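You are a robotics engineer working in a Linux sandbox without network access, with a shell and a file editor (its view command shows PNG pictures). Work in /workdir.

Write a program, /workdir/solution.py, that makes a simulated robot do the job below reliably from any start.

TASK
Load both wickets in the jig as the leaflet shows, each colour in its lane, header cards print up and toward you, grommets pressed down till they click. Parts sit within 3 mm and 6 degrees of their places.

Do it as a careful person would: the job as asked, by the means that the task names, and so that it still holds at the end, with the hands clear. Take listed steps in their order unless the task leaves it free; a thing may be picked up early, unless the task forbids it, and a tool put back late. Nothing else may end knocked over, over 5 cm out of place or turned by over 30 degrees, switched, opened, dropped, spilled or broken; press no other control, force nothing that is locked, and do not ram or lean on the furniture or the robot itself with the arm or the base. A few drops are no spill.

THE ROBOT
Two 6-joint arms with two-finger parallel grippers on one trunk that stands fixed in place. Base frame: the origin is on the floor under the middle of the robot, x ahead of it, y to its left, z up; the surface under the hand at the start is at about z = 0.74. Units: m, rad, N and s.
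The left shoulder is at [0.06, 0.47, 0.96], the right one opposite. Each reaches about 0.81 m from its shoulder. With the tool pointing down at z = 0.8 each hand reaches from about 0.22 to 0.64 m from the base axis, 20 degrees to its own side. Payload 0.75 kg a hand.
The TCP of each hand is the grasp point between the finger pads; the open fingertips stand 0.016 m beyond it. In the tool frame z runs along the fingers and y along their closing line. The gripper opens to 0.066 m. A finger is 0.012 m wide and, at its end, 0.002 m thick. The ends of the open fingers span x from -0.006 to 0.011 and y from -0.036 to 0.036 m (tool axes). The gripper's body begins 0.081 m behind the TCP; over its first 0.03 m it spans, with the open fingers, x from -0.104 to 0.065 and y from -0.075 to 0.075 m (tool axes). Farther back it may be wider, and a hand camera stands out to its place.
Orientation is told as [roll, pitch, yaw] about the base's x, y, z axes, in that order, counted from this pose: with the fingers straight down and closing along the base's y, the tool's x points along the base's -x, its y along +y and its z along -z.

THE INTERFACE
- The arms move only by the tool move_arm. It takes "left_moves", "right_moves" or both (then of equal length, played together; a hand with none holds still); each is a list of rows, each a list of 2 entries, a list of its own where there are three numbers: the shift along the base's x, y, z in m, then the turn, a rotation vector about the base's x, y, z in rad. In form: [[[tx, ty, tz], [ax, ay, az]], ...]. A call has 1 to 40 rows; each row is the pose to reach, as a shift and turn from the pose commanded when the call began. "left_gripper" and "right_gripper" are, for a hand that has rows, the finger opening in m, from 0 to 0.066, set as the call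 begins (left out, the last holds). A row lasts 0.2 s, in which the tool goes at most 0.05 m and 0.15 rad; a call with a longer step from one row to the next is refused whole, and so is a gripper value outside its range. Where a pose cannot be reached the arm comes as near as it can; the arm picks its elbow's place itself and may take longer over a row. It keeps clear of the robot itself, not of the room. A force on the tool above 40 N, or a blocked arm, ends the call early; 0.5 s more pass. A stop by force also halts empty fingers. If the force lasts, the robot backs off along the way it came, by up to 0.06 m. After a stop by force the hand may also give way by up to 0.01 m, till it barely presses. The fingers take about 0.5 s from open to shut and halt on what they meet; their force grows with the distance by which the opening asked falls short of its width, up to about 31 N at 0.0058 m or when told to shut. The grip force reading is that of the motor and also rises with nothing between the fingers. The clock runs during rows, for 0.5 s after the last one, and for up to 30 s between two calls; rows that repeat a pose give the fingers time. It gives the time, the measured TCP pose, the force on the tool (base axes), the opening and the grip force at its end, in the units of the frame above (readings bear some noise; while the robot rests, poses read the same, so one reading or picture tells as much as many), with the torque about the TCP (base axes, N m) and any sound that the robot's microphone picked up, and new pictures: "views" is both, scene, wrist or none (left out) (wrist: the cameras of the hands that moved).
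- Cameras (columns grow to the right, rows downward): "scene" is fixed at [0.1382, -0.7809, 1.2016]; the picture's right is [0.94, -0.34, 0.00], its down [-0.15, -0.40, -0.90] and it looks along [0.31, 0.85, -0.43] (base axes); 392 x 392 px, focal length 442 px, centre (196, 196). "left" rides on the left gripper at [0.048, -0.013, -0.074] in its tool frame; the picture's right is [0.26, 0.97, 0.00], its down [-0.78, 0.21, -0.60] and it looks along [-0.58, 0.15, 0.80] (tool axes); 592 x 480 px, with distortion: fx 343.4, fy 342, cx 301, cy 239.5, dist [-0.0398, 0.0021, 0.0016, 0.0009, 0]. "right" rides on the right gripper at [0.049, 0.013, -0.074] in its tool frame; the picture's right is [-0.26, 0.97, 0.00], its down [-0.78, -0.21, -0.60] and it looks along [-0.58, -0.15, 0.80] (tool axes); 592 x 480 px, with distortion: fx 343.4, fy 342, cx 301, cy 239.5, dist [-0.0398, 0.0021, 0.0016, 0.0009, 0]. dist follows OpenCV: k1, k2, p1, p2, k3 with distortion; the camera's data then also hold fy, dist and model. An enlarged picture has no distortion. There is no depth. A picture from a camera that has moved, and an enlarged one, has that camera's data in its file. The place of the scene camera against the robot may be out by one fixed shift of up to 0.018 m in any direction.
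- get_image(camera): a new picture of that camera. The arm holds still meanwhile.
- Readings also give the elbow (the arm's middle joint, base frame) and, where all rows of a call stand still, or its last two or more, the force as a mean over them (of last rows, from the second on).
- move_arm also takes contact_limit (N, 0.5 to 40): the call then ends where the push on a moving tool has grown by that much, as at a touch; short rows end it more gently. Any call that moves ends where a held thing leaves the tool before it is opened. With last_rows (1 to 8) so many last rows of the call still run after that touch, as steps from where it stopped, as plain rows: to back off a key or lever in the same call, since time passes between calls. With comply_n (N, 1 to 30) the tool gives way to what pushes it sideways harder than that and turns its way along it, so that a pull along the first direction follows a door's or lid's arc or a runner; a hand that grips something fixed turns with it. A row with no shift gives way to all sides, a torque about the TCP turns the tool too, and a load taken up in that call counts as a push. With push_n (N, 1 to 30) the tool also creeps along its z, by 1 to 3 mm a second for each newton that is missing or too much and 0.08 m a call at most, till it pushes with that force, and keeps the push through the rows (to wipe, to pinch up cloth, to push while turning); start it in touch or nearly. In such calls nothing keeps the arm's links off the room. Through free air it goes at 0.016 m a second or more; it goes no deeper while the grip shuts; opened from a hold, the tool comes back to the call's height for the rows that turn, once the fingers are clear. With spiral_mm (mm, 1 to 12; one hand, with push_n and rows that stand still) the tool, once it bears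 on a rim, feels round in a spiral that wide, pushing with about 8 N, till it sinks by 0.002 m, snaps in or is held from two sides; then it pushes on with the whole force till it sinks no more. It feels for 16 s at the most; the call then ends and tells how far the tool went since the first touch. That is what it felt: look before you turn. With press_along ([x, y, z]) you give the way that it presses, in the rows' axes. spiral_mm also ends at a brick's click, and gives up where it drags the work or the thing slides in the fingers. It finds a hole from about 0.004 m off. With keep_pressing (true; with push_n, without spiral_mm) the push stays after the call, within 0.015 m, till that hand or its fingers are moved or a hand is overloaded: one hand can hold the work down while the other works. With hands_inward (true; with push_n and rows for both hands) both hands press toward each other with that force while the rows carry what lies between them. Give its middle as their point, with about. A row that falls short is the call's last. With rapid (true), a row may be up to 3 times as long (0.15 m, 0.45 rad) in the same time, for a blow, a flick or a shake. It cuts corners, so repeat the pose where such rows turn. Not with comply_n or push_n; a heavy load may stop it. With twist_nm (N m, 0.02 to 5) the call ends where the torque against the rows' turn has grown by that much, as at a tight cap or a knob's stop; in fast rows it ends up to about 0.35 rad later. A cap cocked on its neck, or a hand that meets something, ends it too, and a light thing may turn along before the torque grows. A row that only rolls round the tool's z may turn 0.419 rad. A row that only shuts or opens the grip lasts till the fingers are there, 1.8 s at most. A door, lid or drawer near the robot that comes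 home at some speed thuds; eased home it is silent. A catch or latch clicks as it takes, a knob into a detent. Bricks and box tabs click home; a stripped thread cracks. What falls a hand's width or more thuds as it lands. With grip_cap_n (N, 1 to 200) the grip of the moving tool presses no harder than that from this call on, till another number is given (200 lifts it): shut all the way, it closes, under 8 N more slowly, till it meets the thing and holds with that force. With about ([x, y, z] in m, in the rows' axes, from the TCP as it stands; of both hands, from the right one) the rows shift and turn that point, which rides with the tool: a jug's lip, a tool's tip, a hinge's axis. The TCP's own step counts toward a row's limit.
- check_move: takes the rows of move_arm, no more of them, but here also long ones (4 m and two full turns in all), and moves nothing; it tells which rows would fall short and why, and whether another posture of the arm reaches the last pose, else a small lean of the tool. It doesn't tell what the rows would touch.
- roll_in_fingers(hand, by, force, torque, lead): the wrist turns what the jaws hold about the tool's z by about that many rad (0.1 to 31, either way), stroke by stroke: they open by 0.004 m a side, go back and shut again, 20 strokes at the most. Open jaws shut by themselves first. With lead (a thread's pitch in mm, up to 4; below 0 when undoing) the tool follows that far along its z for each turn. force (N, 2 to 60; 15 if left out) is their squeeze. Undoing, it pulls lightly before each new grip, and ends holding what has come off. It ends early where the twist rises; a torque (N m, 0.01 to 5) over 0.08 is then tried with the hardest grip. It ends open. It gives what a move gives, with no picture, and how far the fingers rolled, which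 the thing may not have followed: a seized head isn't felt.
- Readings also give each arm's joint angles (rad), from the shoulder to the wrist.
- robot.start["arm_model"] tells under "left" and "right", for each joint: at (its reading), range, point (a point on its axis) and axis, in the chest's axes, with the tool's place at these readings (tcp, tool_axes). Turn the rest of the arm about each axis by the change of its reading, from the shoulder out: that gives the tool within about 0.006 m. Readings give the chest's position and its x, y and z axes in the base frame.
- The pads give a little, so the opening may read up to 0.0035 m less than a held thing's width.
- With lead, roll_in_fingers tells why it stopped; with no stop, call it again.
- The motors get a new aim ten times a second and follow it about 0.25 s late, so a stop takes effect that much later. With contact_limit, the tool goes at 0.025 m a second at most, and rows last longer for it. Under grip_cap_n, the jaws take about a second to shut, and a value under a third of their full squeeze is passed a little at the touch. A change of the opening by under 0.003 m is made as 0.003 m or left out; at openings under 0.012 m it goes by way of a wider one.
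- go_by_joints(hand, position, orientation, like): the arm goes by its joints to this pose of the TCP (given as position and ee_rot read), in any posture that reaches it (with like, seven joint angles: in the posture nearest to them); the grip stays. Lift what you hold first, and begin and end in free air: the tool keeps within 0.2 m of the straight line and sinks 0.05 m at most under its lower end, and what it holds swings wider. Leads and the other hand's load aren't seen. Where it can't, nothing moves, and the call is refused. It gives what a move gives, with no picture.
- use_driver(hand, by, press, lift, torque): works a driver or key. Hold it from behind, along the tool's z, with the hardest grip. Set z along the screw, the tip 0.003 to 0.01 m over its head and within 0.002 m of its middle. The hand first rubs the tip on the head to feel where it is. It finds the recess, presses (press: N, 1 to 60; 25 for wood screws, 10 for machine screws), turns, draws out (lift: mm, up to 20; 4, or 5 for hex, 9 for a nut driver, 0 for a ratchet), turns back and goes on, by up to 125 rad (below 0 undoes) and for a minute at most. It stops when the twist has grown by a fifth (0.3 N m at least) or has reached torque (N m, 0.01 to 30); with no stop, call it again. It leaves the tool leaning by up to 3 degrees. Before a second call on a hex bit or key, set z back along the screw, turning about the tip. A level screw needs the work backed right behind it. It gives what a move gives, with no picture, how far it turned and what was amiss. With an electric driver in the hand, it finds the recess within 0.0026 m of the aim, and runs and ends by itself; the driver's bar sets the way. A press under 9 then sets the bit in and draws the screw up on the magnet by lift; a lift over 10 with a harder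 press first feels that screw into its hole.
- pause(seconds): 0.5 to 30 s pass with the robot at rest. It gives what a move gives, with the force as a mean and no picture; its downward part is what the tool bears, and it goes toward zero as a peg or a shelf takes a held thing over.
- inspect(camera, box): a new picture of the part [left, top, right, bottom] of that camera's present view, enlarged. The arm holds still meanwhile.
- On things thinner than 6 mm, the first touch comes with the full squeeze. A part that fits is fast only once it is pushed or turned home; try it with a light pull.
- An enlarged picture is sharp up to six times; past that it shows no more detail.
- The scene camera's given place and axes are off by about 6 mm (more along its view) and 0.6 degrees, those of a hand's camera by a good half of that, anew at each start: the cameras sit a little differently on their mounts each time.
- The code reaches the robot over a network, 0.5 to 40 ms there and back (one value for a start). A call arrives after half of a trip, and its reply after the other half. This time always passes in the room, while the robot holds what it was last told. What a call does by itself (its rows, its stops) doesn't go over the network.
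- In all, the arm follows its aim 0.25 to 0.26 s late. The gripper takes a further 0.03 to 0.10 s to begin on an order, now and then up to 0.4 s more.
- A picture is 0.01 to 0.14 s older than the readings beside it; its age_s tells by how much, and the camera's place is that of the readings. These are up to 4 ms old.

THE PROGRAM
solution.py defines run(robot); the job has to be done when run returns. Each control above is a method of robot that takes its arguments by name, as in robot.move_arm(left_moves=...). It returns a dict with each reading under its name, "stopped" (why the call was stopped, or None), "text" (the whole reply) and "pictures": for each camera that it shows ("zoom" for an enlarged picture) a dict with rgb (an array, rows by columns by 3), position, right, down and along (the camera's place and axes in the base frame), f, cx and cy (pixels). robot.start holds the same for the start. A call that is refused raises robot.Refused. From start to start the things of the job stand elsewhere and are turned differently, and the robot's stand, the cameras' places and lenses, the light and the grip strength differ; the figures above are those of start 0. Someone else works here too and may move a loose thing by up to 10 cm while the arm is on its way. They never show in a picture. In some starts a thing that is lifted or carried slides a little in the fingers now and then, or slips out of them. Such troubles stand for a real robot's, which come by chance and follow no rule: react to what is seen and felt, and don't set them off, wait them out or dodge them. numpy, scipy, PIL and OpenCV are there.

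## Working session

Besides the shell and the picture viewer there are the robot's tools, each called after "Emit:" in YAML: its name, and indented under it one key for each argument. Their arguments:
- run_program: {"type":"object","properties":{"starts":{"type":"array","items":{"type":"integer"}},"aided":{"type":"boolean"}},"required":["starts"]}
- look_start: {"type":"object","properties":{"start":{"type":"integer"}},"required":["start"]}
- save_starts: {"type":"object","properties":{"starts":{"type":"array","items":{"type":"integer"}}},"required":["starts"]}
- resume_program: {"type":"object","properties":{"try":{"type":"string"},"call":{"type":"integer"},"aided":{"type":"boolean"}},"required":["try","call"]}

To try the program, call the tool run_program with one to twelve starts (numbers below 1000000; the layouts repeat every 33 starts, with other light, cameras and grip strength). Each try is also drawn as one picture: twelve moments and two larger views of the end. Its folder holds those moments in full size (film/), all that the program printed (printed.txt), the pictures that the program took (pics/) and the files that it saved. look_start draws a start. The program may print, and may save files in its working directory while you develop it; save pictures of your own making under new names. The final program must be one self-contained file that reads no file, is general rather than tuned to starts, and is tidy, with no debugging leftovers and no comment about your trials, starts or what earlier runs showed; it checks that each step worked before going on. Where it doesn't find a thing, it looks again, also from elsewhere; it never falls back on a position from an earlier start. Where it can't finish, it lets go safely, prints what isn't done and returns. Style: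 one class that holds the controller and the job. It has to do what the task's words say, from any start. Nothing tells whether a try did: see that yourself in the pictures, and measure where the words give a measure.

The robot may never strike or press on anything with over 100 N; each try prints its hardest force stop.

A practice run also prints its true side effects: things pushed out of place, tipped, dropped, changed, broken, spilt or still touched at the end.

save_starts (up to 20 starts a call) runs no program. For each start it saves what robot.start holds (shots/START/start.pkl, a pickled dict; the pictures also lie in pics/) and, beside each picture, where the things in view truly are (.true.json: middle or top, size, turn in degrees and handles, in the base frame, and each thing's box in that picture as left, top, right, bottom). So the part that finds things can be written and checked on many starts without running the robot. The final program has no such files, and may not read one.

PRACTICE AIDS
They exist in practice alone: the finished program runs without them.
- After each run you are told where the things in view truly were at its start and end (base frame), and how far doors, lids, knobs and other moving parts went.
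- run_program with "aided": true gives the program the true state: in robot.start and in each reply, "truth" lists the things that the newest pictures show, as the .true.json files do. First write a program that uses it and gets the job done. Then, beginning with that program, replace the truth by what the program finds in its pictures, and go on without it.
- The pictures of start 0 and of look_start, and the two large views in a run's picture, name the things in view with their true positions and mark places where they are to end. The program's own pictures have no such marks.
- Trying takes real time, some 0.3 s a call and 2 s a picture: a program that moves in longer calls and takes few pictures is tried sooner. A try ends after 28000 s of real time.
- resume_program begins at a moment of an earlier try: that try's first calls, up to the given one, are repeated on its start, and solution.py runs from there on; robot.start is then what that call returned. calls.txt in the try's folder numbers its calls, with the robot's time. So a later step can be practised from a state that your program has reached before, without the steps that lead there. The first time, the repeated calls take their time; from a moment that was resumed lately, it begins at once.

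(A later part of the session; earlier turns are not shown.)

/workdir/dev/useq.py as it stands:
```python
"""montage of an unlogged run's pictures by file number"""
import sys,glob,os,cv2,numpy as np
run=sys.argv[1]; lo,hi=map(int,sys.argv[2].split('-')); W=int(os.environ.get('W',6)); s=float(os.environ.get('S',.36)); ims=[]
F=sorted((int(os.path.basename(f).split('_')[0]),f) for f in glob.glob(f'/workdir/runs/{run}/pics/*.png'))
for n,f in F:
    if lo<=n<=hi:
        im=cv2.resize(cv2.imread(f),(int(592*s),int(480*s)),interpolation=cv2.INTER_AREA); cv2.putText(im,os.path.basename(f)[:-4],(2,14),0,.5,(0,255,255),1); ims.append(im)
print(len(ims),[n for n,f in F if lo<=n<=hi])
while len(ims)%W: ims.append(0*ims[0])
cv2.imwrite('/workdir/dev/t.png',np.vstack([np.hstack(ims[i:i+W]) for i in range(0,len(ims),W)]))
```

```bash
cd /workdir && sed -n 40,480p solution.py
```

```text
RIBS = ((-0.116, -0.102), (0.004, 0.018), (0.088, 0.124))  # along a card rest
BOXES = {
    "pedestal": ((-0.200, -0.800, 0), (0.190, 0.800, 0.105)),  # the robot's own, which the hands must keep off
    "jig": ((-0.195, -0.100, 0), (0.045, 0.100, JIG_TOP)),
    "leaflet": ((0, -0.210, 0), (0.200, 0.210, 0.265)),
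    "holder": ((-0.022, -0.032, 0), (0.022, 0.032, 0.026)),
    "rest": ((-0.130, -0.018, 0), (0.130, 0.018, 0.003)),
    "wicket": ((-0.002, -0.018, 0), (0.002, 0.018, 0.082)),
    "backing": ((-0.170, -0.028, 0), (0.016, 0.028, 0.004)),
    "blue": ((-0.170, -0.028, 0), (0.016, 0.028, 0.014)),
    "pink": ((-0.170, -0.028, 0), (0.016, 0.028, 0.014)),
    "header": ((-0.026, -0.028, 0), (0.016, 0.028, 0.004)),
    "grommet": ((-0.007, -0.007, 0), (0.007, 0.007, 0.012)),
}
BOXES = {kind: np.array(box, float) for kind, box in BOXES.items()}
SQUEEZE = {"backing": 12, "header": 12, "grommet": 9}  # N; cards and rubber are held gently
# How far a held part may have moved along and about the tool's axes, or a twisted wicket along and about its own.
STEADY, SLID = (0.002, 0.0007, 0.002, 0.015, 0.04, 0.015), (0.004, 0.001, 0.005, 0.03, 0.15, 0.1)
COCKED, TWISTED = (0.0015, 0.0007, 0.0015, 0.03, 0.2, 0.03), (0.0005, 0.0005, 0.0002, 0.012, 0.025, 0.12)
# What it costs, against an awkward hold, to put a part down on its way, and to brush against what is loaded.
DETOUR, LAST_RESORT = 2.0, 100.0
COUNTS = {"blue": 2, "pink": 2, "backing": 2, "header": 2, "holder": 2, "grommet": 4, "wicket": 2}
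TABLE = np.array([[-0.42, -0.72], [0.32, 0.66]])  # where things are looked for
BEHIND_JIG = np.array([[0.06, -0.25], [0.32, 0.25]])  # where the leaflet's foot is looked for
WADS, CARDS = ("blue", "pink"), ("backing", "header")
FLAT = WADS + CARDS
LABEL = np.array([[0.024, -0.026, JIG_TOP], [0.041, 0.026, JIG_TOP]])  # about a lane's middle
SLOT = np.array([[-0.00275, -0.0184, JIG_TOP], [0.00275, 0.0184, JIG_TOP]])
# Colours against the table's: log red/green, log blue/green, least log brightness.
COLOURS = {"jig": (0.25, -0.30, -0.9), "holder": (0.30, -0.28, -0.9), "rest": (0.28, -0.23, -0.9),
           "backing": (0.33, -0.38, -0.9), "blue": (-0.31, 0.28, -0.7), "pink": (0.35, 0.15, -0.6),
           "header": (0.06, 0.04, 0.2), "leaflet": (0.06, 0.04, 0.05), "grommet": (0.92, -0.03, -1.9)}

# ---- Where the cameras look; y and yaw count toward the arm's own side ----
# For the calibration: x and y on the jig, the distance, and the hand's yaw and lean in degrees.
JIG_VIEWS = ((-0.06, 0, 0.30, -30, -10), (-0.04, 0, 0.26, -70, 0), (-0.03, 0.03, 0.24, -20, 20),
             (-0.02, 0.02, 0.22, 25, 0), (-0.06, 0.03, 0.27, 70, -15), (-0.05, 0, 0.26, 140, -35),
             (-0.01, -0.02, 0.22, -50, 25), (0, 0.04, 0.21, 0, -5), (-0.05, 0, 0.32, 10, 10),
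             (-0.05, 0, 0.30, -50, -20), (-0.05, 0.05, 0.28, 45, -20))
# For the survey: x and y in the robot's base frame.
TABLE_VIEWS = ((0.33, 0.04), (0.56, 0.04), (0.57, 0.24), (0.33, 0.26), (0.33, 0.47), (0.54, 0.44))


def frame(shift=(0, 0, 0), turn=(0, 0, 0)):
    """Pose matrices from shifts and rotation vectors."""
    shift, turn = np.broadcast_arrays(np.asarray(shift, float), np.asarray(turn, float))
    pose = np.zeros(shift.shape[:-1] + (4, 4))
    rotation = Rotation.from_rotvec(np.array(turn).reshape(-1, 3)).as_matrix()
    pose[..., :3, :3] = rotation.reshape(shift.shape + (3,))
    pose[..., :3, 3] = shift
    pose[..., 3, 3] = 1
    return pose


def spin(axis, angle):
    """Pose matrices that turn about one coordinate axis."""
    pose = np.tile(np.eye(4), np.shape(angle) + (1, 1))
    i, j = (axis + 1) % 3, (axis + 2) % 3
    pose[..., i, i] = pose[..., j, j] = np.cos(angle)
    pose[..., j, i] = np.sin(angle)
    pose[..., i, j] = -pose[..., j, i]
    return pose


def twist(pose):
    """Shifts and rotation vectors of pose matrices, six numbers each."""
    turn = Rotation.from_matrix(pose[..., :3, :3].reshape(-1, 3, 3)).as_rotvec()
    return np.concatenate([pose[..., :3, 3], turn.reshape(pose.shape[:-2] + (3,))], -1)


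def inverse(pose):
    result = np.array(pose)
    result[..., :3, :3] = np.swapaxes(pose[..., :3, :3], -1, -2)
    result[..., :3, 3] = -np.einsum("...ij,...j->...i", result[..., :3, :3], pose[..., :3, 3])
    return result


def apply(pose, points):
    """Carries one point, or a list of points, by one pose or by many."""
    points = np.asarray(points, pose.dtype)
    if points.ndim == 1:
        return pose[..., :3, :3] @ points + pose[..., :3, 3]
    return points @ np.swapaxes(pose[..., :3, :3], -1, -2) + pose[..., None, :3, 3]


def raised(pose, height):
    return frame((0, 0, height)) @ pose


def length(vectors):
    return np.linalg.norm(vectors, axis=-1)


def heading(pose):
    return np.arctan2(pose[..., 1, 0], pose[..., 0, 0])


def wrap(angle):
    return (angle + np.pi) % (2 * np.pi) - np.pi


def grid(*axes):
    """All combinations of the given values, one per row."""
    return np.stack(np.meshgrid(*axes, indexing="ij"), -1).reshape(-1, len(axes))


def corners(box):
    return grid(*np.transpose(box))


def middle_of(kind, pose):
    return apply(pose, BOXES[kind].mean(0))


def grounded(kind, pose):
    """A part's pose shifted till its middle is over the origin and it touches the ground."""
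    points = apply(pose, corners(BOXES[kind]))
    return frame(-np.append(points.mean(0)[:2], points[:, 2].min())) @ pose


def seats(kind):
    """The ways in which a part can rest on a level top, the steadiest first."""
    tilts = {"wicket": (np.pi / 2, 0), "grommet": (0, np.pi / 2)}.get(kind, [0])
    return [grounded(kind, spin(1, tilt)) for tilt in tilts]


def levelled(kind, pose):
    """A flat part's pose once its high side has come down."""
    points = apply(pose, corners(BOXES[kind]))
    return frame(np.append(points.mean(0)[:2], points[:, 2].min()), (0, 0, heading(pose))) @ seats(kind)[0]


def wedged(pose):
    """The poses in which a wicket can stick on one corner between the ends of its slot, from its upright pose."""
    tilts = np.radians(np.r_[-75:-14:3, 15:76:3])
    corner = np.outer(np.sign(tilts), (0, -SLOT[1, 1], 0))
    sunk = (spin(0, 2 * tilts) @ frame(corner))[:, :3, 3]  # a square corner keeps to the half circle under the rims
    return raised(pose, JIG_TOP - SLOT_FLOOR) @ frame(sunk) @ spin(0, tilts) @ frame(-corner)


def planes(points):
    """The six outward planes of a block whose eight corners are ordered as by corners()."""
    block, result = points.reshape(2, 2, 2, 3), []
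    for axis, end in product(range(3), range(2)):
        face = block.take(end, axis).reshape(4, 3)
        normal = np.cross(face[3] - face[0], face[2] - face[1])
        normal *= np.sign(normal @ (face.mean(0) - points.mean(0))) / length(normal)
        result.append(np.append(normal, -(face @ normal).max()))
    return np.array(result)


def blocks(kind):
    """The corners of the convex blocks that make up a thing."""
    points = corners(BOXES[kind])
    if kind == "leaflet":
        points[:4, 0] = points[:4, 2] / np.tan(LEAFLET_SLOPE)
    if kind == "rest":
        return [points] + [grid(rib, BOXES[kind][:, 1], (0, REST_TOP)) for rib in RIBS]
    if kind == "wicket":
        return [points * (1, LEG_RADIUS / points[-1, 1], 1) + (0, y, 0) for y in (LEG_Y, -LEG_Y)]
    return [points]


def solids_of(things):
    """The planes of all blocks of these things."""
    solids = [planes(apply(thing.pose, block)) for thing in things for block in blocks(thing.kind)]
    return np.array(solids).reshape(-1, 6, 4)


def finger_blocks(opening):
    """The corners of the blocks that make up both fingers, in the tool frame."""
    return np.array([[(cut[1 + i], side * (opening / 2 + cut[3 + j]), cut[0])
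                      for i, j, cut in product(range(2), range(2), FINGER[n:n + 2])]
                     for n, side in product(range(len(FINGER) - 1), (1, -1))])


def hidden(eye, points, solids):
    """Which points lie behind any of the solids, as seen from the eye."""
    if not len(solids):
        return np.zeros(len(points), bool)
    height = solids[..., :3] @ eye + solids[..., 3]
    rate = np.einsum("spk,nk->nsp", solids[..., :3], points - eye)
    crossing = -height / np.where(abs(rate) < 1e-12, 1e-12, rate)
    enter = np.where(rate < 0, crossing, 0).max(-1)
    leave = np.where(rate >= 0, crossing, 0.99).min(-1)
    return (enter < leave).any(-1)


def ground(spots, solids):
    """The height of the table, or of the highest solid, at each spot."""
    heights = np.zeros(spots.shape[:-1])
    for solid in solids:
        up = solid[:, 2] > -1e-9
        slopes = np.where(up, np.maximum(solid[:, 2], 1e-9), solid[:, 2])
        levels = -(spots[..., :2] @ solid[:, :2].T + solid[:, 3]) / slopes
        top, bottom = levels[..., up].min(-1), levels[..., ~up].max(-1)
        heights = np.where(top > bottom, np.maximum(heights, top), heights)
    return heights


def ring(centre, radius, count=16):
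    """A level circle as a list of short segments."""
    angle = np.linspace(0, 2 * np.pi, count + 1)
    radius *= 1 + (np.pi / count) ** 2 / 2  # the segments' middles lie on the circle
    points = np.add(centre, radius * np.stack([np.cos(angle), np.sin(angle), 0 * angle], -1))
    return list(zip(points, points[1:]))


def rod_sides(start, end, radius, eye):
    """The two outlines of a cylinder as seen from the eye."""
    start, end = np.array(start, float), np.array(end, float)
    across = np.cross(end - start, eye - start)
    across *= radius / (length(across) + 1e-12)
    return [(start + across, end + across), (start - across, end - across)]


def box_edges(box, eye):
    """The edges of a box that the eye can see; a box without height gives its four sides."""
    facing = np.array([eye < box[0], eye > box[1]])
    edges = []
    for axis, i, j in product(range(3), range(2), range(2)):
        u, v = (axis + 1) % 3, (axis + 2) % 3
        if box[1, axis] > box[0, axis] and (facing[i, u] or facing[j, v]):
            edge = box.copy()
            edge[:, u], edge[:, v] = box[i, u], box[j, v]
            edges.append(edge)
    return list(np.unique(edges, axis=0)) if edges else []


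def outline(kind, eye):
    """The segments that a thing shows to the eye, in the thing's frame."""
    if kind == "fingers":
        return [block[[a, b]] for block in finger_blocks(OPEN)[:2] for a, b in ((0, 1), (0, 4), (6, 7))]
    if kind == "leaflet":
        return [blocks(kind)[0][[a, b]] for a, b in ((0, 1), (0, 2), (2, 3))]
    top = BOXES[kind][1, 2]
    if kind == "wicket":
        legs = [((0, y, 0.004), (0, y, top - LEG_RADIUS)) for y in (LEG_Y, -LEG_Y)]
        edges = rod_sides((0, -0.013, LEG_RADIUS), (0, 0.013, LEG_RADIUS), LEG_RADIUS, eye)
        for foot, head in legs:
            sides = rod_sides(foot, head, LEG_RADIUS, eye)
            across = sides[0][1] - head
            up = np.cross(eye - head, across) / length(eye - head)
            up *= np.sign(up[2])
            arc = [head + np.cos(a) * across + np.sin(a) * up for a in np.linspace(0, np.pi, 7)]
            bend = [(0, foot[1], LEG_RADIUS) + np.cos(a) * across * np.sign(across[1] * foot[1]) - np.sin(a) * up
                    for a in np.linspace(0, np.pi / 2, 5)]
            edges += sides + list(zip(arc, arc[1:])) + list(zip(bend, bend[1:]))
        return edges
    if kind == "grommet":
        radius = BOXES[kind][1, 0]
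        face, rim, far_rim = abs(top * (eye[2] < top / 2) - np.array([top, top - CHAMFER, CHAMFER]))
        edges = rod_sides((0, 0, rim), (0, 0, far_rim), radius, eye) + ring((0, 0, rim), radius, 24)
        edges += [edge for edge in ring((0, 0, far_rim), radius, 24) if (edge[0] + edge[1])[:2] @ eye[:2] > 0]
        if not 0 < eye[2] < top:
            edges += ring((0, 0, face), radius - CHAMFER, 12) + ring((0, 0, face), BORE_RADIUS, 12)
        return edges
    edges = box_edges(BOXES[kind], eye)
    if kind in FLAT:
        edges += ring((0, LEG_Y, top), HOLE_RADIUS) + ring((0, -LEG_Y, top), HOLE_RADIUS)
    if kind == "jig":
        for y in (LANE_Y, -LANE_Y):
            edges += box_edges(LABEL + (0, y, 0), eye)
            far = -np.sign(eye[0]) * SLOT[1, 0]  # a slot's far side shows two edges, so it is left out
            edges += [edge for edge in box_edges(SLOT + (0, y, 0), eye) if not (edge[:, 0] == far).all()]
    return edges


def project(view, points):
    """Pixels of points that are given in the camera's frame."""
    return points[..., :2] / np.maximum(points[..., 2:], 1e-3) * view.focal + view.centre


def silhouette(view, camera, solids):
    """Which pixels of a view show any of the solids; camera is the camera's pose in their frame."""
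    rows, columns = view.image.shape[:2]
    pixels = grid(np.arange(1.5, rows, 4), np.arange(1.5, columns, 4))[:, ::-1]
    rays = np.column_stack([(pixels - view.centre) / view.focal, np.ones(len(pixels))])
    covered = hidden(camera[:3, 3], apply(camera, rays), solids)
    return cv2.resize(covered.reshape(rows // 4, -1).astype(np.float32), (columns, rows)) > 0.5


def sample(image, pixels):
    """Interpolated values of an image; zero outside it."""
    flat = np.ascontiguousarray(pixels, np.float32).reshape(-1, pixels.shape[-2], 2)
    return cv2.remap(image, flat, None, cv2.INTER_LINEAR).reshape(pixels.shape[:-1] + image.shape[2:])


def values_at(view, image, points):
    """The values of an image that is laid out like a view, where the view shows these points."""
    return sample(image, project(view, apply(inverse(view.camera), points))[None])[0]


class Trouble(Exception):
    """A step didn't work."""


class WicketLoader:
    """The controller and the job."""

    def __init__(self, robot):
        self.robot = robot
        # A fit or a plan that has nothing to go on ends in one of the last three.
        self.failures = (Trouble, robot.Refused, ValueError, IndexError, cv2.error)
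        self.random = np.random.default_rng(0)
        self.arms = [self.describe_arm(side, robot.start) for side in SIDES]
        self.things, self.lanes, self.places = [], [], []
        self.active, self.last_seen, self.snaps = self.arms[0], np.zeros(3), 0
        self.patience = 70  # how many more patches of the table may be searched
        self.read(robot.start)

    # ---------------------------------------------------------------- kinematics

    @staticmethod
    def describe_arm(side, start):
        """What is known of an arm before its calibration."""
        model, picture = start["arm_model"][side], start["pictures"][side]
        joints = [0, 1, 3, 4, 5, 6]
        mirror = -1 if side == "left" else 1
        tool = frame(start[side + "_position"], Rotation.from_euler("xyz", start[side + "_ee_rot"]).as_rotvec())
        axes = Rotation.from_matrix(np.transpose([picture[key] for key in ("right", "down", "along")]))
        mount = inverse(tool @ DOWN) @ frame(picture["position"], axes.as_rotvec())
        centre = np.array([picture["cx"], picture["cy"]]) - 0.5
        lens = np.array([[picture["f"], 0, centre[0]], [0, picture["fy"], centre[1]], [0, 0, 1]])
        ideal = np.array([[picture["f"], 0, centre[0]], [0, picture["f"], centre[1]], [0, 0, 1]])
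        rectify = cv2.initUndistortRectifyMap(lens, np.array(picture["dist"], float), None, ideal,
                                              picture["rgb"].shape[1::-1], cv2.CV_32FC1)
        return Record(side=side, outward=-mirror, joints=joints, signs=np.array([mirror, 1, 1, mirror, 1, mirror]),
                      limits=np.array(model["range"])[joints],
                      shoulder=np.add(model["point"][1], start["chest position"]),
                      base=frame((0, 0, -TABLE_Z)), offsets=np.zeros(6), mount=mount, given_mount=mount,
                      focal=picture["f"], centre=centre, rectify=rectify, table_colour=None,
                      command=None, ways=np.zeros(6), held=None, grip=None, width=0.0, sightings=[], shunned=[])

    @staticmethod
    def links(arm, q):
        """The frames of the six joints and of the tool in the base frame."""
        steps = [arm.shoulder, (0, 0, 0), UPPER_ARM, (0, 0, FOREARM), (0, 0, 0), (0, 0, 0)]
        pose, result = np.eye(4), []
        for joint, (step, axis) in enumerate(zip(steps, JOINT_AXES)):
            turn = spin(axis, q[..., joint])
            turn[..., :3, 3] = step
            pose = pose @ turn
            result.append(pose)
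        return result + [pose @ frame((0, 0, HAND))]

    def jacobian(self, arm, q, point=(0, 0, 0)):
        """How a point of the tool shifts and the tool turns with each joint, in the base frame."""
        *links, tool = self.links(arm, q)
        axes = np.array([link[:3, axis] for link, axis in zip(links, JOINT_AXES)])
        levers = apply(tool, point) - np.array([link[:3, 3] for link in links])
        return np.vstack([np.cross(axes, levers).T, axes.T])

    def tool(self, arm, q=None):
        """The tool's true pose at these joint readings, or at the present ones."""
        return arm.base @ self.links(arm, (arm.q if q is None else q) + arm.offsets)[-1]

    @staticmethod
    def joints_for(arm, poses):
        """Joint readings that give these true tool poses, and the room (rad) left to the arm's limits."""
        poses = inverse(arm.base) @ poses
        x, y, z = np.moveaxis(poses[..., :3, 3] - HAND * poses[..., :3, 2] - arm.shoulder, -1, 0)
        upper, crank = length(UPPER_ARM), np.arctan2(UPPER_ARM[0], UPPER_ARM[2])
        cosine = (x * x + y * y + z * z - upper ** 2 - FOREARM ** 2) / (2 * upper * FOREARM)
        bend = np.arccos(np.clip(cosine, -1, np.cos(0.2)))
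        swing = np.arctan2(y, x)
        lift = np.arctan2(np.hypot(x, y), z) - np.arctan2(FOREARM * np.sin(bend), upper + FOREARM * np.cos(bend))
        wrist = spin(1, -lift - bend) @ spin(2, -swing) @ poses
        q = np.stack([swing, lift - crank, bend + crank, np.arctan2(wrist[..., 1, 2], wrist[..., 0, 2]),
                      np.arccos(np.clip(wrist[..., 2, 2], -1, 1)), np.arctan2(wrist[..., 2, 1], -wrist[..., 2, 0])], -1)
        q = q - arm.offsets
        room = np.minimum(q - arm.limits[:, 0], arm.limits[:, 1] - q).min(-1)
        room = np.minimum.reduce([room, np.cos(0.2) - cosine + 0.02, q[..., 4] - 0.25, 1.9 - abs(q[..., 3]),
                                  MOST_BEND - q[..., 2], 3 * (x + arm.shoulder[0] - TRUNK_FRONT)])
        return np.clip(q, arm.limits[:, 0] + 0.02, arm.limits[:, 1] - 0.02), room - 0.02

    def read(self, reply):
        """Takes over the readings of a reply; the joint and tool readings are weighed together."""
        self.reply = reply
        self.snaps += any(sound in str(reply.get("heard")) for sound in ("snap", "click"))
        weights = np.repeat([1 / 0.00013, 1 / 0.0006], 3)
        for arm in self.arms:
            q = np.array(reply[arm.side + "_joint angles"])[arm.joints] * arm.signs
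            tool, jacobian = self.links(arm, q)[-1], self.jacobian(arm, q) * weights[:, None]
            turn = Rotation.from_euler("xyz", reply[arm.side + "_ee_rot"]).as_matrix() @ (DOWN @ inverse(tool))[:3, :3]
            error = np.append(reply[arm.side + "_position"] - tool[:3, 3], Rotation.from_matrix(turn).as_rotvec())
            information = jacobian.T @ jacobian + np.eye(6) / 0.0006 ** 2
            arm.q = q + np.linalg.solve(information, jacobian.T @ (error * weights))
            arm.opening = reply[arm.side + "_gripper_width"]
            if arm.held:
                arm.held.pose = self.tool(arm) @ arm.grip
        return reply

    # ---------------------------------------------------------------- motion

    @staticmethod
    def lead(q, ways):
        """How far the command must be ahead of joints that move these ways."""
        sag, play = (table[0] + np.clip(q[1], -0.3, 1.2) * (table[1] - table[0]) for table in (SAG, PLAY))
        return sag + ways * play

    def anchor(self, arm):
        """Makes the commanded pose known by commanding the present one outright."""
        command = arm.q + self.lead(arm.q, 0)
        pose = self.links(arm, command)[-1]
        arm.command, arm.ways = arm.q, np.zeros(6)
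        with suppress(self.robot.Refused):
            self.read(self.robot.go_by_joints(
                hand=arm.side, position=pose[:3, 3].tolist(),
                orientation=Rotation.from_matrix((pose @ DOWN)[:3, :3]).as_euler("xyz").tolist(),
                like=list(self.reply[arm.side + "_joint angles"])))
            arm.command = command

    def follow(self, arm, waypoints, stride=0.04, opening=None, **options):
        """Commands the joint waypoints in turn, at most stride m a row."""
        rows, last = [], arm.command
        for waypoint in waypoints:
            poses = self.links(arm, np.linspace(last, waypoint, 9))[-1]
            steps = twist(inverse(poses[:-1]) @ poses[1:])
            count = 8 * max(length(steps[:, :3]).max() / stride, length(steps[:, 3:]).max() / (3.2 * stride))
            rows += list(np.linspace(last, waypoint, max(1, int(np.ceil(count))) + 1)[1:])
            last = waypoint
        if opening is not None:
            options[arm.side + "_gripper"] = float(opening)
        while rows:
            start = self.links(arm, arm.command)[-1]
            poses = self.links(arm, np.array(rows[:40]))[-1]
            turns = twist(poses @ inverse(start))[:, 3:]
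            count = int(np.argmax(np.append(length(turns) > 2.6, True)))
            moves = np.stack([poses[:, :3, 3] - start[:3, 3], turns], 1)[:count].tolist()
            self.read(self.robot.move_arm(**{arm.side + "_moves": moves}, **options))
            arm.command, rows = rows[count - 1], rows[count:]
            if self.reply["stopped"]:
                reason = self.reply["stopped"]
                if arm.held and "left the tool" in reason:
                    self.lose(arm)
                self.anchor(arm)
                raise Trouble(f"the {arm.side} arm was stopped: {reason}")

    def commands(self, arm, path, extra=0.0):
        """The commands that take the joints from where they are through these readings."""
```

```bash
cd /workdir && S=0.53 W=4 python dev/useq.py 064_start331 499-556; sed -n 480,960p solution.py
```

```text
15 [499, 500, 516, 519, 520, 529, 532, 542, 544, 546, 548, 550, 552, 554, 556]
        """The commands that take the joints from where they are through these readings."""
        commands = []
        for last, q in zip([arm.q, *path], path):
            arm.ways = np.where(abs(q - last) > 0.0003, np.sign(q - last), arm.ways)
            commands += [stop + self.lead(stop, arm.ways) + extra for stop in ((q,) if commands else (last, q))]
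        return commands

    def glide(self, arm, pose, stride=0.008, opening=None):
        """Moves the tool straight to a pose. What the command leads by beyond the rule is kept up."""
        start = self.tool(arm)
        step = twist(inverse(start) @ pose)
        count = int(max(length(step[:3]), length(step[3:]) / 5) / stride) + 1
        shares = np.arange(1, count + 1)[:, None] / count
        path = self.joints_for(arm, start @ frame(shares * step[:3], shares * step[3:]))[0]
        commands = self.commands(arm, path, np.clip(arm.command - arm.q - self.lead(arm.q, arm.ways), -0.012, 0.012))
        self.follow(arm, commands + commands[-1:] * 2, opening=opening)

    def rise(self, arm, height, stride=0.008, opening=None):
        """Moves the tool straight up, or down."""
        self.glide(arm, raised(self.tool(arm), height), stride, opening)

    def nod(self, arm, height):
        """Lifts or lowers the tool by the shoulder alone, whose friction then can't throw it off sideways."""
        before, step = self.lead(arm.q, arm.ways), np.zeros(6)
        step[1] = height / self.jacobian(arm, arm.q)[2, 1]
        arm.ways[1] = np.sign(step[1])
        self.follow(arm, [arm.command + step + self.lead(arm.q, arm.ways) - before] * 2, 0.008)

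    def miss(self, arm, pose, point):
        """The shift of a point that rides with the tool, and the turn, still needed to reach a tool pose."""
        tool = self.tool(arm)
        return np.append(apply(pose, point) - apply(tool, point), twist(pose @ inverse(tool))[3:])

    def settle(self, arm, pose, point=TIP):
        """Brings the tool to within a few millimetres of a pose in free air."""
        for attempt in range(7):
            miss = self.miss(arm, pose, point)
            if length(miss[:3]) < 0.0025 + 0.0003 * attempt and length(miss[3:]) < 0.02:
                return
            if attempt == 3:
                self.anchor(arm)
            self.glide(arm, pose)
        raise Trouble(f"the {arm.side} arm stays off its aim")

    def correction(self, arm, pose, point):
        """A step of the joints with little friction against a point's level miss, at the price of a slight lean."""
        light, weights, step = [0, 3, 4, 5], np.array([1, 1, 0, 0.02, 0.02, 0.1]), np.zeros(6)
        miss = self.miss(arm, pose, point).reshape(2, 3) @ arm.base[:3, :3]
        jacobian = self.jacobian(arm, arm.q, point)[:, light]
        step[light] = np.linalg.lstsq(jacobian * weights[:, None], miss.ravel() * weights, None)[0]
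        arm.ways = np.where(abs(step) > 0.0003, np.sign(step), arm.ways)
        return 0.7 * np.clip(step, -0.02, 0.02)

    def trim(self, arm, pose, point, tolerance, attempts=12):
        """Takes out a point's level miss."""
        for attempt in range(attempts):
            if length(self.miss(arm, pose, point)[:2]) < tolerance * (1 + attempt / 12):
                return
            self.follow(arm, [arm.command + self.correction(arm, pose, point)] * 2)

    def sink(self, arm, pose, point, stride=0.002):
        """Lowers the tool till a point is at a pose's height. False if it stays above."""
        for _ in range(3):
            if self.miss(arm, pose, point)[2] < -0.001:
                self.rise(arm, self.miss(arm, pose, point)[2], stride)
        return self.miss(arm, pose, point)[2] > -0.002

    def approach(self, arm, pose, point, tolerance):
        """Comes down on a pose in small steps, so that all joints are under way and a point is on its line."""
        self.settle(arm, raised(pose, 0.008), point)
        for height, slack in ((0.004, 1.6), (0, 1)):
            self.rise(arm, min(self.miss(arm, pose, point)[2] + height, -0.001), 0.002)
            self.trim(arm, pose, point, slack * tolerance)

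    def set_fingers(self, arm, opening, squeeze=200):
        self.follow(arm, [arm.command] * 3, opening=opening, grip_cap_n=squeeze)

    # ---------------------------------------------------------------- collisions

    def of_kind(self, *kinds):
        return [thing for thing in self.things if thing.kind in kinds]

    def solids(self, without=()):
        """The solids of all known things but the given ones."""
        return solids_of(thing for thing in self.things if not any(thing is other for other in without))

    def loaded(self):
        """The solids of the parts that are in their places."""
        return solids_of(thing for thing in self.things if thing.placed)

    @staticmethod
    def hand_spheres(opening):
        """Spheres (x, y, z, radius) that cover the gripper, in the tool frame."""
        spheres = []
        for rise in (0.001, 0.004, 0.009, 0.015, 0.023, 0.033, 0.046, 0.062, 0.080):
            z = TIP[2] - rise
            front, rear, inner, outer = (np.interp(-z, -FINGER[:, 0], column) for column in FINGER[:, 1:].T)
            radius = (outer - inner) / 2
            for x, side in product(np.linspace(front + radius, rear - radius, 3), (1, -1)):
                spheres.append((x, side * (opening / 2 + inner + radius), z, radius))
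        spheres += [(x, y, -0.096, 0.020) for x, y in grid((-0.014, 0.014), np.linspace(-0.061, 0.061, 7))]
        spheres += [(0.054, y, -0.083, 0.016) for y in (-0.015, 0, 0.015)] + [(0.035, 0, -0.09, 0.01)]
        spheres += [(x, y, -0.118, 0.025) for x, y in grid((-0.085, -0.06), (-0.008, 0.008))]
        spheres += [(0, 0, z, 0.042) for z in (-0.135, -0.17, -0.205)]
        return np.array(spheres)

    @staticmethod
    def part_spheres(kind, pose):
        """Spheres that cover a part at this pose."""
        low, high = BOXES[kind]
        radius = (high - low).min() / 2
        spots = [np.linspace(a + radius, b - radius, 1 + int(np.ceil((b - a - 2 * radius) / 0.012 - 1e-6)))
                 for a, b in zip(low, high)]
        centres = apply(pose, grid(*spots))
        return np.column_stack([centres, np.full(len(centres), radius)])

    @staticmethod
    def clearance(poses, spheres, solids, floor=0.0):
        """The least gap between the spheres, carried by each pose, and the solids or the floor."""
        centres = apply(poses.astype(np.float32), spheres[:, :3])
        gap = centres[..., 2] - floor
        bounds = corners([centres.reshape(-1, 3).min(0), centres.reshape(-1, 3).max(0)])
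        for solid in solids.astype(np.float32):
            if (bounds @ solid[:, :3].T + solid[:, 3]).min(0).max() < 0.07:
                gap = np.minimum(gap, np.maximum.reduce([centres @ plane[:3] + plane[3] for plane in solid]))
        return (gap - spheres[:, 3]).min(-1)

    def travel(self, arm, goal, opening=None):
        """Goes through free air to these joint readings, rising as far as the way needs."""
        spheres = self.hand_spheres(max(arm.opening, opening or 0))
        if arm.held:
            spheres = np.vstack([spheres, self.part_spheres(arm.held.kind, arm.grip)])
        solids = self.solids(without=[arm.held])
        ends = self.tool(arm, np.array([arm.q, goal]))
        best = None
        for height in (0, 0.06, 0.09, 0.12, 0.15, 0.18, 0.22, 0.26):
            lifted = frame(np.outer(np.maximum(height - ends[:, 2, 3], 0), (0, 0, 1))) @ ends
            high = [q if np.allclose(pose, end) else self.joints_for(arm, pose)[0]
                    for q, pose, end in zip((arm.q, goal), lifted, ends)]
            gap = self.clearance(self.tool(arm, np.linspace(*high, 40)), spheres, solids).min()
            if best is None or gap > best[0] + 0.002:
                best = gap, high
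            if gap > 0.025:
                break
        route = [arm.q, *best[1], goal]
        route = [q for last, q in zip(route, route[1:]) if abs(q - last).max() > 1e-6] + [goal]
        self.follow(arm, self.commands(arm, route), 0.025 if arm.held else 0.045, opening)

    def park(self, arm):
        """Takes an arm out of the way, high on its own side."""
        pose = arm.base @ frame((0.27, arm.outward * 0.52, TABLE_Z + 0.26)) @ DOWN
        goal = self.joints_for(arm, pose)[0]
        if abs(goal - arm.q).max() > 0.15:
            self.travel(arm, goal)

    def take_turn(self, arm):
        """Parks the other arm, so that this one has the table to itself."""
        for other in self.arms:
            if other is not arm:
                self.park(other)
        self.active = arm

    # ---------------------------------------------------------------- pictures

    def look(self, arm):
        """A rectified picture from the hand's camera, with what is needed to measure in it."""
        self.follow(arm, [arm.command], views="wrist")
        picture = self.reply["pictures"][arm.side]
        image = cv2.remap(np.float32(picture["rgb"]), *arm.rectify, cv2.INTER_CUBIC, borderMode=cv2.BORDER_REPLICATE)
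        view = Record(arm=arm, q=arm.q, opening=arm.opening, image=cv2.GaussianBlur(image, (0, 0), 0.7),
                      focal=arm.focal, centre=arm.centre, camera=self.tool(arm) @ arm.mount, masked=False)
        self.mask_fingers(view)
        return view

    @staticmethod
    def mask_fingers(view):
        """Notes which pixels of a view show the room, not the fingers."""
        fingers = np.array([planes(block) for block in finger_blocks(view.opening)])
        view.free = cv2.erode(np.float32(~silhouette(view, view.arm.mount, fingers)), np.ones((9, 9)), borderValue=0)

    def mask_known(self, view):
        """Blanks out the leaflet and the edges of all known things in a view, lest they pass for a lost thing."""
        solids, view.masked = self.solids(), True
        leaflet = silhouette(view, view.camera, solids_of(self.of_kind("leaflet")))
        view.free *= cv2.erode(np.float32(~leaflet), np.ones((15, 15)))
        for thing in self.things:
            points = self.visible_edges(view, thing.kind, thing.pose, solids, 2)[0]
            for column, row in project(view, apply(inverse(view.camera) @ thing.pose, points)):
                cv2.circle(view.free, (round(column), round(row)), 2, 0, -1)

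    def learn_table_colour(self, view):
        """Takes the commonest near-grey colour on the table as the camera's white balance."""
        arm = view.arm
        spots = apply(arm.base, grid(np.arange(0.22, 0.6, 0.004), np.arange(-0.4, 0.5, 0.004), [TABLE_Z]))
        shades = np.log(values_at(view, view.image, spots)[values_at(view, view.free, spots) > 0.9] + 4)
        tints = shades[:, [0, 2]] - shades[:, 1:2]
        counts, reds, blues = np.histogram2d(*tints.T, np.arange(-0.2, 0.14, 0.01))
        red, blue = np.unravel_index(cv2.GaussianBlur(counts, (0, 0), 1.5).argmax(), counts.shape)
        common = length(tints - (reds[red] + 0.005, blues[blue] + 0.005)) < 0.035
        arm.table_colour = np.percentile(shades[common], 60, axis=0).astype(np.float32)

    @staticmethod
    def likeness(view, kind):
        """How well each pixel has the thing's colour, from -1 to 1; 0 where the fingers are."""
        red, green, blue = cv2.split(np.log(np.maximum(view.image, 0) + 4) - view.arm.table_colour)
        want_red, want_blue, darkest = COLOURS[kind]
        red, blue, strength = red - green, blue - green, float(np.hypot(want_red, want_blue))
        along, across = (red * want_red + blue * want_blue) / strength, (red * want_blue - blue * want_red) / strength
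        glare = np.clip((view.image.min(-1) - 190) / 50, 0, 1) * (kind in WADS)
        miss = np.maximum(0.55 * strength * (1 - glare) - along, 0) + np.maximum(along - 1.3 * strength - 0.05, 0)
        miss = (miss / 0.06) ** 2 + (across / (0.1 if darkest > 0 else 0.05 + 0.12 * strength) / (1 + glare)) ** 2
        miss += (np.minimum(green - darkest, 0) / 0.1) ** 2
        return (2 * np.exp(-miss / 2) - 1) * view.free

    @staticmethod
    def edge_field(image, free):
        """Per pixel, the direction of any edge as a doubled-angle vector of length up to 1."""
        dx, dy = (cv2.Sobel(image, cv2.CV_32F, *order, scale=1 / 8) for order in ((1, 0), (0, 1)))
        xx, yy, xy = ((a * b) @ np.ones(3, np.float32) for a, b in ((dx, dx), (dy, dy), (dx, dy)))
        return np.dstack([xx - yy, 2 * xy]) * (free / (xx + yy + 60))[..., None]

    # ---------------------------------------------------------------- measuring

    @staticmethod
    def visible_edges(view, kind, pose, solids, spacing):
        """Points on a thing's visible edges, about spacing pixels apart, and the edges' directions."""
        eye = view.camera[:3, 3]
        local_eye = apply(inverse(pose), eye)
        points, directions = [np.zeros((0, 3))], [np.zeros((0, 3))]
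        for start, end in outline(kind, local_eye):
            span, distance = length(end - start), length((start + end) / 2 - local_eye)
            slant = np.sqrt(max(1 - ((end - start) @ ((start + end) / 2 - local_eye) / span / distance) ** 2, 0))
            count = max(1, int(span * slant / distance * view.focal / spacing))
            points.append(start + np.outer((np.arange(count) + 0.5) / count, end - start))
            directions.append(np.tile((end - start) / span, (count, 1)))
        points, directions = np.vstack(points), np.vstack(directions)
        seen = ~hidden(eye, apply(pose, points), solids)
        return points[seen], directions[seen]

    def locate(self, kind, guess, views, spread, pivot=None, without=()):
        """Fits a thing's edges to the views.

        spread holds the six standard deviations of the guess along and about the pivot's axes.
        The result tells the pose, the share of visible edge points that met an edge (support),
        their number, the share of the top that has the right colour, and the fit's information.
        """
        pivot = guess @ frame(BOXES[kind].mean(0)) if pivot is None else pivot
        spread, seat = np.asarray(spread, float), inverse(pivot) @ guess
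        solids = self.solids(without) if kind != "fingers" else np.zeros((0, 6, 4))
        clues = [self.clues(view, kind, guess, solids) for view in views]
        shifts = self.random.normal(size=(1500, 6)) * spread
        shifts[0] = 0
        for blur, scatter in ((6, 0.3), (3, 0.12), (2, 0.05), (1.2, 0)):
            poses = pivot @ frame(shifts[:, :3], shifts[:, 3:]) @ seat
            score = sum(self.agreement(clue, poses, blur) for clue in clues)
            score = score / max(score.max(), 1e-6) - 0.004 * ((shifts / spread) ** 2).sum(1)
            best = shifts[np.argsort(-score)[:40]]
            shifts = np.repeat(best, 20, 0)
            shifts += self.random.normal(size=shifts.shape) * spread * scatter
            shifts[::20] = best
        starts = (best[0], best[12], np.zeros(6))
        fits = [self.refine(kind, clues, pivot, seat, shift, spread, solids) for shift in starts]
        return max(fits, key=lambda fit: fit.merit)

    def clues(self, view, kind, pose, solids):
        """What one view offers for finding a thing near this pose."""
        eye, (low, high) = view.camera[:3, 3], BOXES.get(kind, (0, 0))
        free = view.free if kind != "fingers" else cv2.erode(np.ones_like(view.free), np.ones((9, 9)), borderValue=0)
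        points, directions = self.visible_edges(view, kind, pose, solids, 12)
        clue = Record(view=view, free=free, points=points, directions=directions, colour=None)
        if kind == "wicket":  # the glints along the wire would pass for its edges
            clue.view = Record(**vars(view))
            clue.view.image = cv2.morphologyEx(view.image, cv2.MORPH_OPEN, np.ones((5, 5)))
        if kind == "wicket" and not view.arm.held and (view.masked or pose[2, 2] < 0.7):
            # Dropped wire is known by being thin.
            size = 2 * int(3 * LEG_RADIUS * view.focal / length(middle_of(kind, pose) - eye)) + 3
            clue.thin = view.image - cv2.medianBlur(np.uint8(np.clip(view.image, 0, 255)), size)
            contrast = cv2.blur(clue.thin ** 2 @ np.ones(3, np.float32), (3, 3))
            clue.colour = (contrast - 60) / (contrast + 60) * free
            face = np.vstack([grid([0], [LEG_Y, -LEG_Y], np.linspace(0.008, 0.078, 10)),
                              grid([0], np.linspace(-0.012, 0.012, 5), [LEG_RADIUS])])
        elif kind in COLOURS and kind != "leaflet" and view.arm.table_colour is not None:
            inset = np.linspace(0.2, 0.8, 4) if kind == "grommet" else np.linspace(0.06, 0.94, 6)
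            clue.colour, face = self.likeness(view, kind), low + grid(inset, inset, [1]) * (high - low)
        if clue.colour is not None:
            clue.face = face[~hidden(eye, apply(pose, face), solids)]
            clue.colour = clue.colour if len(clue.face) else None
        clue.field = self.edge_field(clue.view.image, free)
        return clue

    @staticmethod
    def agreement(clue, poses, blur):
        """How well a view's edges and colours agree with each of the poses."""
        if not len(clue.points):
            return np.zeros(len(poses))
        poses = (inverse(clue.view.camera) @ poses).astype(np.float32)
        pixels = project(clue.view, apply(poses, clue.points))
        du, dv = np.moveaxis(project(clue.view, apply(poses, clue.points + 0.001 * clue.directions)) - pixels, -1, 0)
        field = sample(cv2.GaussianBlur(clue.field, (0, 0), blur), pixels)
        match = (field[..., 0] * (dv * dv - du * du) - field[..., 1] * 2 * du * dv) / (du * du + dv * dv + 1e-9)
        score = match.sum(1) * (1 + blur / 2)
        if clue.colour is not None:
            face = project(clue.view, apply(poses, clue.face))
            colour = sample(cv2.GaussianBlur(clue.colour, (0, 0), blur / 2), face)
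            score += 0.4 * len(clue.points) * colour.mean(1)
        return score

    def refine(self, kind, clues, pivot, seat, shift, spread, solids):
        """Draws a pose onto the nearest edges by robust least squares."""
        pose = pivot @ frame(shift[:3], shift[3:]) @ seat
        edges = [self.visible_edges(clue.view, kind, pose, solids, 5) for clue in clues]
        for reach in (5, 3, 2, 2):
            moved = pivot @ frame(shift[:3], shift[3:])
            found = [self.edge_offsets(clue, moved @ seat, *edge, moved[:3, 3], reach)
                     for clue, edge in zip(clues, edges)]
            slopes, offsets, weights = (np.concatenate(column) for column in zip(*found))
            slopes = (slopes.reshape(-1, 2, 3) @ pivot[:3, :3]).reshape(-1, 6)
            step = np.zeros(6)
            for _ in range(5):
                weighted = slopes.T * weights / (1 + ((slopes @ step - offsets) / (0.25 * reach)) ** 2)
                information = weighted @ slopes
                step = np.linalg.solve(information + np.diag(spread ** -2), weighted @ offsets - shift / spread ** 2)
            shift = shift + step
        pose = pivot @ frame(shift[:3], shift[3:]) @ seat
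        colours = [values_at(clue.view, clue.colour, apply(pose, clue.face))
                   for clue in clues if clue.colour is not None]
        colours = np.concatenate(colours + [[]])
        met = (weights > 0) & (abs(slopes @ step - offsets) < 1)
        support = met.sum() / max(len(met), 1)
        colour = np.mean(colours[colours != 0] > 0) if colours.any() else 1.0
        if kind == "wicket" and colours.any():  # its edges are faint, so its thinness counts as much
            support = (support + colour ** 2) / 2
        return Record(pose=pose, support=support, count=len(met), merit=(2 * support - 1) * len(met), pivot=moved,
                      colour=colour, shown=np.sum(colours > 0) / max(len(colours), 1), information=information)

    @staticmethod
    def edge_offsets(clue, pose, points, directions, centre, reach):
        """For edge points in view: how their pixels move with the pose, and the way to the picture's edge."""
        view = clue.view
        local = apply(inverse(view.camera) @ pose, points)
        pixels = project(view, local)
        along = project(view, apply(inverse(view.camera) @ pose, points + 1e-4 * directions)) - pixels
        normals = along[:, ::-1] * (1, -1) / (length(along)[:, None] + 1e-12)
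        steps = np.arange(-reach - 1, reach + 1.1, 0.5)
        lines = pixels[:, None] + normals[:, None] * steps[:, None]
        seen = (local[:, 2] > 0.02) & (sample(clue.free, lines).min(1) > 0.5) if len(points) else []
        if not np.any(seen):
            return np.zeros((0, 6)), np.zeros(0), np.zeros(0)
        profile = sample(view.image, lines[seen])
        strength = length(profile[:, 2:] - profile[:, :-2])
        before, at, after = strength[:, :-2], strength[:, 1:-1], strength[:, 2:]
        peaks = at * (at >= before) * (at > after) * np.exp(-0.5 * (steps[2:-2] / reach) ** 2)
        best = np.arange(len(peaks)), peaks.argmax(1)
        bend = np.minimum(before[best] - 2 * at[best] + after[best], -1e-6)
        offsets = steps[2:-2][best[1]] + np.clip(0.25 * (before[best] - after[best]) / bend, -0.5, 0.5)
        weights = np.clip((at[best] - 4) / 12, 0, 1) * (peaks[best] > 0)
        local, normals = local[seen], normals[seen]
        slope = np.column_stack([normals, -(normals * local[:, :2]).sum(1) / local[:, 2]]) * view.focal / local[:, 2:]
        slope = slope @ view.camera[:3, :3].T
        return np.hstack([slope, np.cross(apply(pose, points[seen]) - centre, slope)]), offsets, weights

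    def candidates(self, kind, views, area, height, most, without=()):
        """Level poses, best first, at which a thing's colour and size show in the area (low and high x, y)."""
        box = BOXES[kind] * ((0.06, 1, 0) if kind == "leaflet" else 1)  # the leaflet is known by its foot
        cell = 0.002 if kind == "grommet" else 0.003
        xs, ys = (np.arange(low, high, cell) for low, high in np.transpose(area))
        spots = grid(xs, ys, [height + box[1, 2]])
        solids = self.solids(without)
        total, seen = np.zeros((2, len(xs), len(ys)), np.float32)
        coarse = grid(xs[::3], ys[::3], [height + box[1, 2]])
        for view in views:
            local = apply(inverse(view.camera), spots)
            pixels = project(view, local).reshape(len(xs), len(ys), 2)
            clear = np.float32(~hidden(view.camera[:3, 3], coarse, solids)).reshape(len(xs[::3]), -1)
            weight = cv2.resize(clear, (len(ys), len(xs))) * ((0.35 / length(local)) ** 3).reshape(total.shape)
            total += weight * sample(self.likeness(view, kind), pixels)
            seen += weight * sample(view.free, pixels)
        evidence = total / (seen + 0.05)
        half, rim = (box[1, :2] - box[0, :2]) / 2, 0.007
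        size = int(np.ceil((length(half) + rim) / cell))
        offsets = grid(np.arange(-size, size + 1) * cell, np.arange(-size, size + 1) * cell, [0])
        best, turn = np.full((2,) + total.shape, -9.0)
        for angle in [0] if kind == "grommet" else np.radians(np.arange(-90, 90, 4)):
            outside = (abs(apply(spin(2, -angle), offsets)[:, :2]) - half).max(1).reshape(2 * size + 1, -1)
            inner, outer = outside < 0, (outside > 0.001) & (outside < rim)
            kernel = np.float32(0.6 * inner / inner.sum() - 0.4 * outer / outer.sum())
            score = cv2.filter2D(evidence, -1, kernel, borderType=cv2.BORDER_CONSTANT)
            turn[score > best], best = angle, np.maximum(best, score)
        poses, spots = [], spots.reshape(total.shape + (3,))
        while len(poses) < most and best.max() > 0.2:
            peak = np.unravel_index(best.argmax(), best.shape)
            pose = frame(spots[peak], (0, 0, turn[peak]))
            poses.append(pose @ frame(-np.append(box[:, :2].mean(0), box[1, 2])))
            best[(abs((spots - spots[peak]) @ pose[:3, :2]) < 1.5 * half).all(-1)] = -9
        return poses

    # ---------------------------------------------------------------- calibration

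    def viewpoint(self, arm, target, distance, yaw, lean):
        """Joint readings that aim the camera at a point, with the hand as near to this yaw and lean as can be."""
        yaws, leans = grid(np.radians(np.arange(-180, 180, 10)), np.radians(np.arange(-50, 51, 5))).T
        aimed = frame(-apply(arm.mount, (0, -0.05 * distance, distance)))
        poses = frame(target) @ spin(2, yaws) @ spin(1, -leans) @ DOWN @ aimed
        q, room = self.joints_for(arm, poses)
        usable = np.flatnonzero((room > 0.02) & (poses[:, 2, 3] > 0.11))
        if len(usable):
            usable = usable[self.clearance(poses[usable], self.hand_spheres(OPEN), self.solids()) > 0.025]
        if not len(usable):
            return None
        return q[usable[np.argmin((wrap(yaws - yaw) ** 2 + (3 * (leans - lean)) ** 2)[usable])]]

    def look_at(self, arm, target, distance, yaw, lean):
        """A view of a point, or None where the arm can't get one."""
        for farther in (0, 0.05, 0.1, 0.2):
            q = self.viewpoint(arm, target, distance + farther, yaw, lean)
            if q is not None:
                self.take_turn(arm)
                self.travel(arm, q, None if arm.held else OPEN)
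                return self.look(arm)
        return None

    def note_sighting(self, view, kind, fit):
        """Keeps the camera pose that a fit to the jig or the fingers implies, and calibrates anew."""
        seen = inverse(view.camera) @ fit.pivot
        lever = np.eye(6)
        lever[:3, 3:] = np.cross(np.eye(3), -inverse(seen)[:3, 3])
        floor = lever @ np.diag(np.repeat([0.0002, 0.0005], 3) ** 2) @ lever.T
        doubt = np.linalg.inv(fit.information + np.eye(6)) + floor
        view.arm.sightings.append(Record(q=view.q, of_jig=kind == "jig", seen=seen, seat=inverse(fit.pose) @ fit.pivot,
                                         weight=np.linalg.cholesky(np.linalg.inv(doubt)).T))
        self.calibrate(view.arm)
        view.camera = self.tool(view.arm, view.q) @ view.arm.mount
        self.mask_fingers(view)

    def calibrate(self, arm):
        """Fits the arm's place, its joint offsets and its camera's mount to all its sightings."""
        q, of_jig, seen, seat, weight = (np.array([getattr(sighting, key) for sighting in arm.sightings])
                                         for key in ("q", "of_jig", "seen", "seat", "weight"))
        doubts = np.array([1, 1, 0.005, 0.002, 0.002, 1] + [0.025] * 6 + [0.004] * 3 + [0.01] * 3)
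        expected = np.append(twist(arm.base) * (1, 1, 0, 0, 0, 1) - (0, 0, TABLE_Z, 0, 0, 0), np.zeros(12))

        def adopt(values):
            arm.base, arm.offsets = frame(values[:3], values[3:6]), values[6:12]
            arm.mount = arm.given_mount @ frame(values[12:15], values[15:])

        def residuals(values):
            adopt(values)
            cameras = np.where(of_jig[:, None, None], self.tool(arm, q), np.eye(4)) @ arm.mount
            errors = np.einsum("nij,nj->ni", weight, twist(inverse(cameras @ seen) @ seat))
            errors /= (1 + (errors ** 2).sum(1, keepdims=True) / 36) ** 0.25
            return np.append(errors, (values - expected) / doubts)

        start = np.concatenate([twist(arm.base), arm.offsets, twist(inverse(arm.given_mount) @ arm.mount)])
        adopt(least_squares(residuals, start, x_scale=1e-3, max_nfev=30).x)

    def find_jig(self, arm):
        """Looks for the jig with an arm that isn't calibrated yet, and ties the arm to the jig's frame."""
        known = self.of_kind("jig")
        middle = np.array((-0.07, 0, 0) if known else (0.44, 0.04, 0))
        for x, y, yaw in ((0, 0, 0), (0, 0.1, 0.3), (0, -0.12, -0.3), (0.06, 0, -0.6 * arm.outward)):
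            view = self.look_at(arm, middle + (x, y, 0), 0.40, yaw, -0.3)
            if view is None:
                continue
            self.learn_table_colour(view)
            if not arm.sightings:
                tool = self.tool(arm, view.q)
                fit = self.locate("fingers", tool, [view], [0.003] * 3 + [0.008] * 3, tool @ frame(TIP))
                if fit.support < 0.6:
                    continue
                self.note_sighting(view, "fingers", fit)
            area = [middle[:2] - 0.35, middle[:2] + 0.35]
            for guess in [np.eye(4)] if known else self.candidates("jig", [view], area, 0, 1):
                fit = self.locate("jig", guess, [view], (0.012, 0.012, 0.012, 0.03, 0.03, 0.05), without=known)
                if fit.support > 0.7 and fit.count > 80 and abs(heading(fit.pose)) < 0.6:
                    change = inverse(fit.pose)
                    arm.base, view.camera = change @ arm.base, change @ view.camera
                    fit.pivot, fit.pose = change @ fit.pivot, np.eye(4)
                    self.note_sighting(view, "jig", fit)
                    if not known:
                        self.add("jig", np.eye(4))
                        for other in self.arms:
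```

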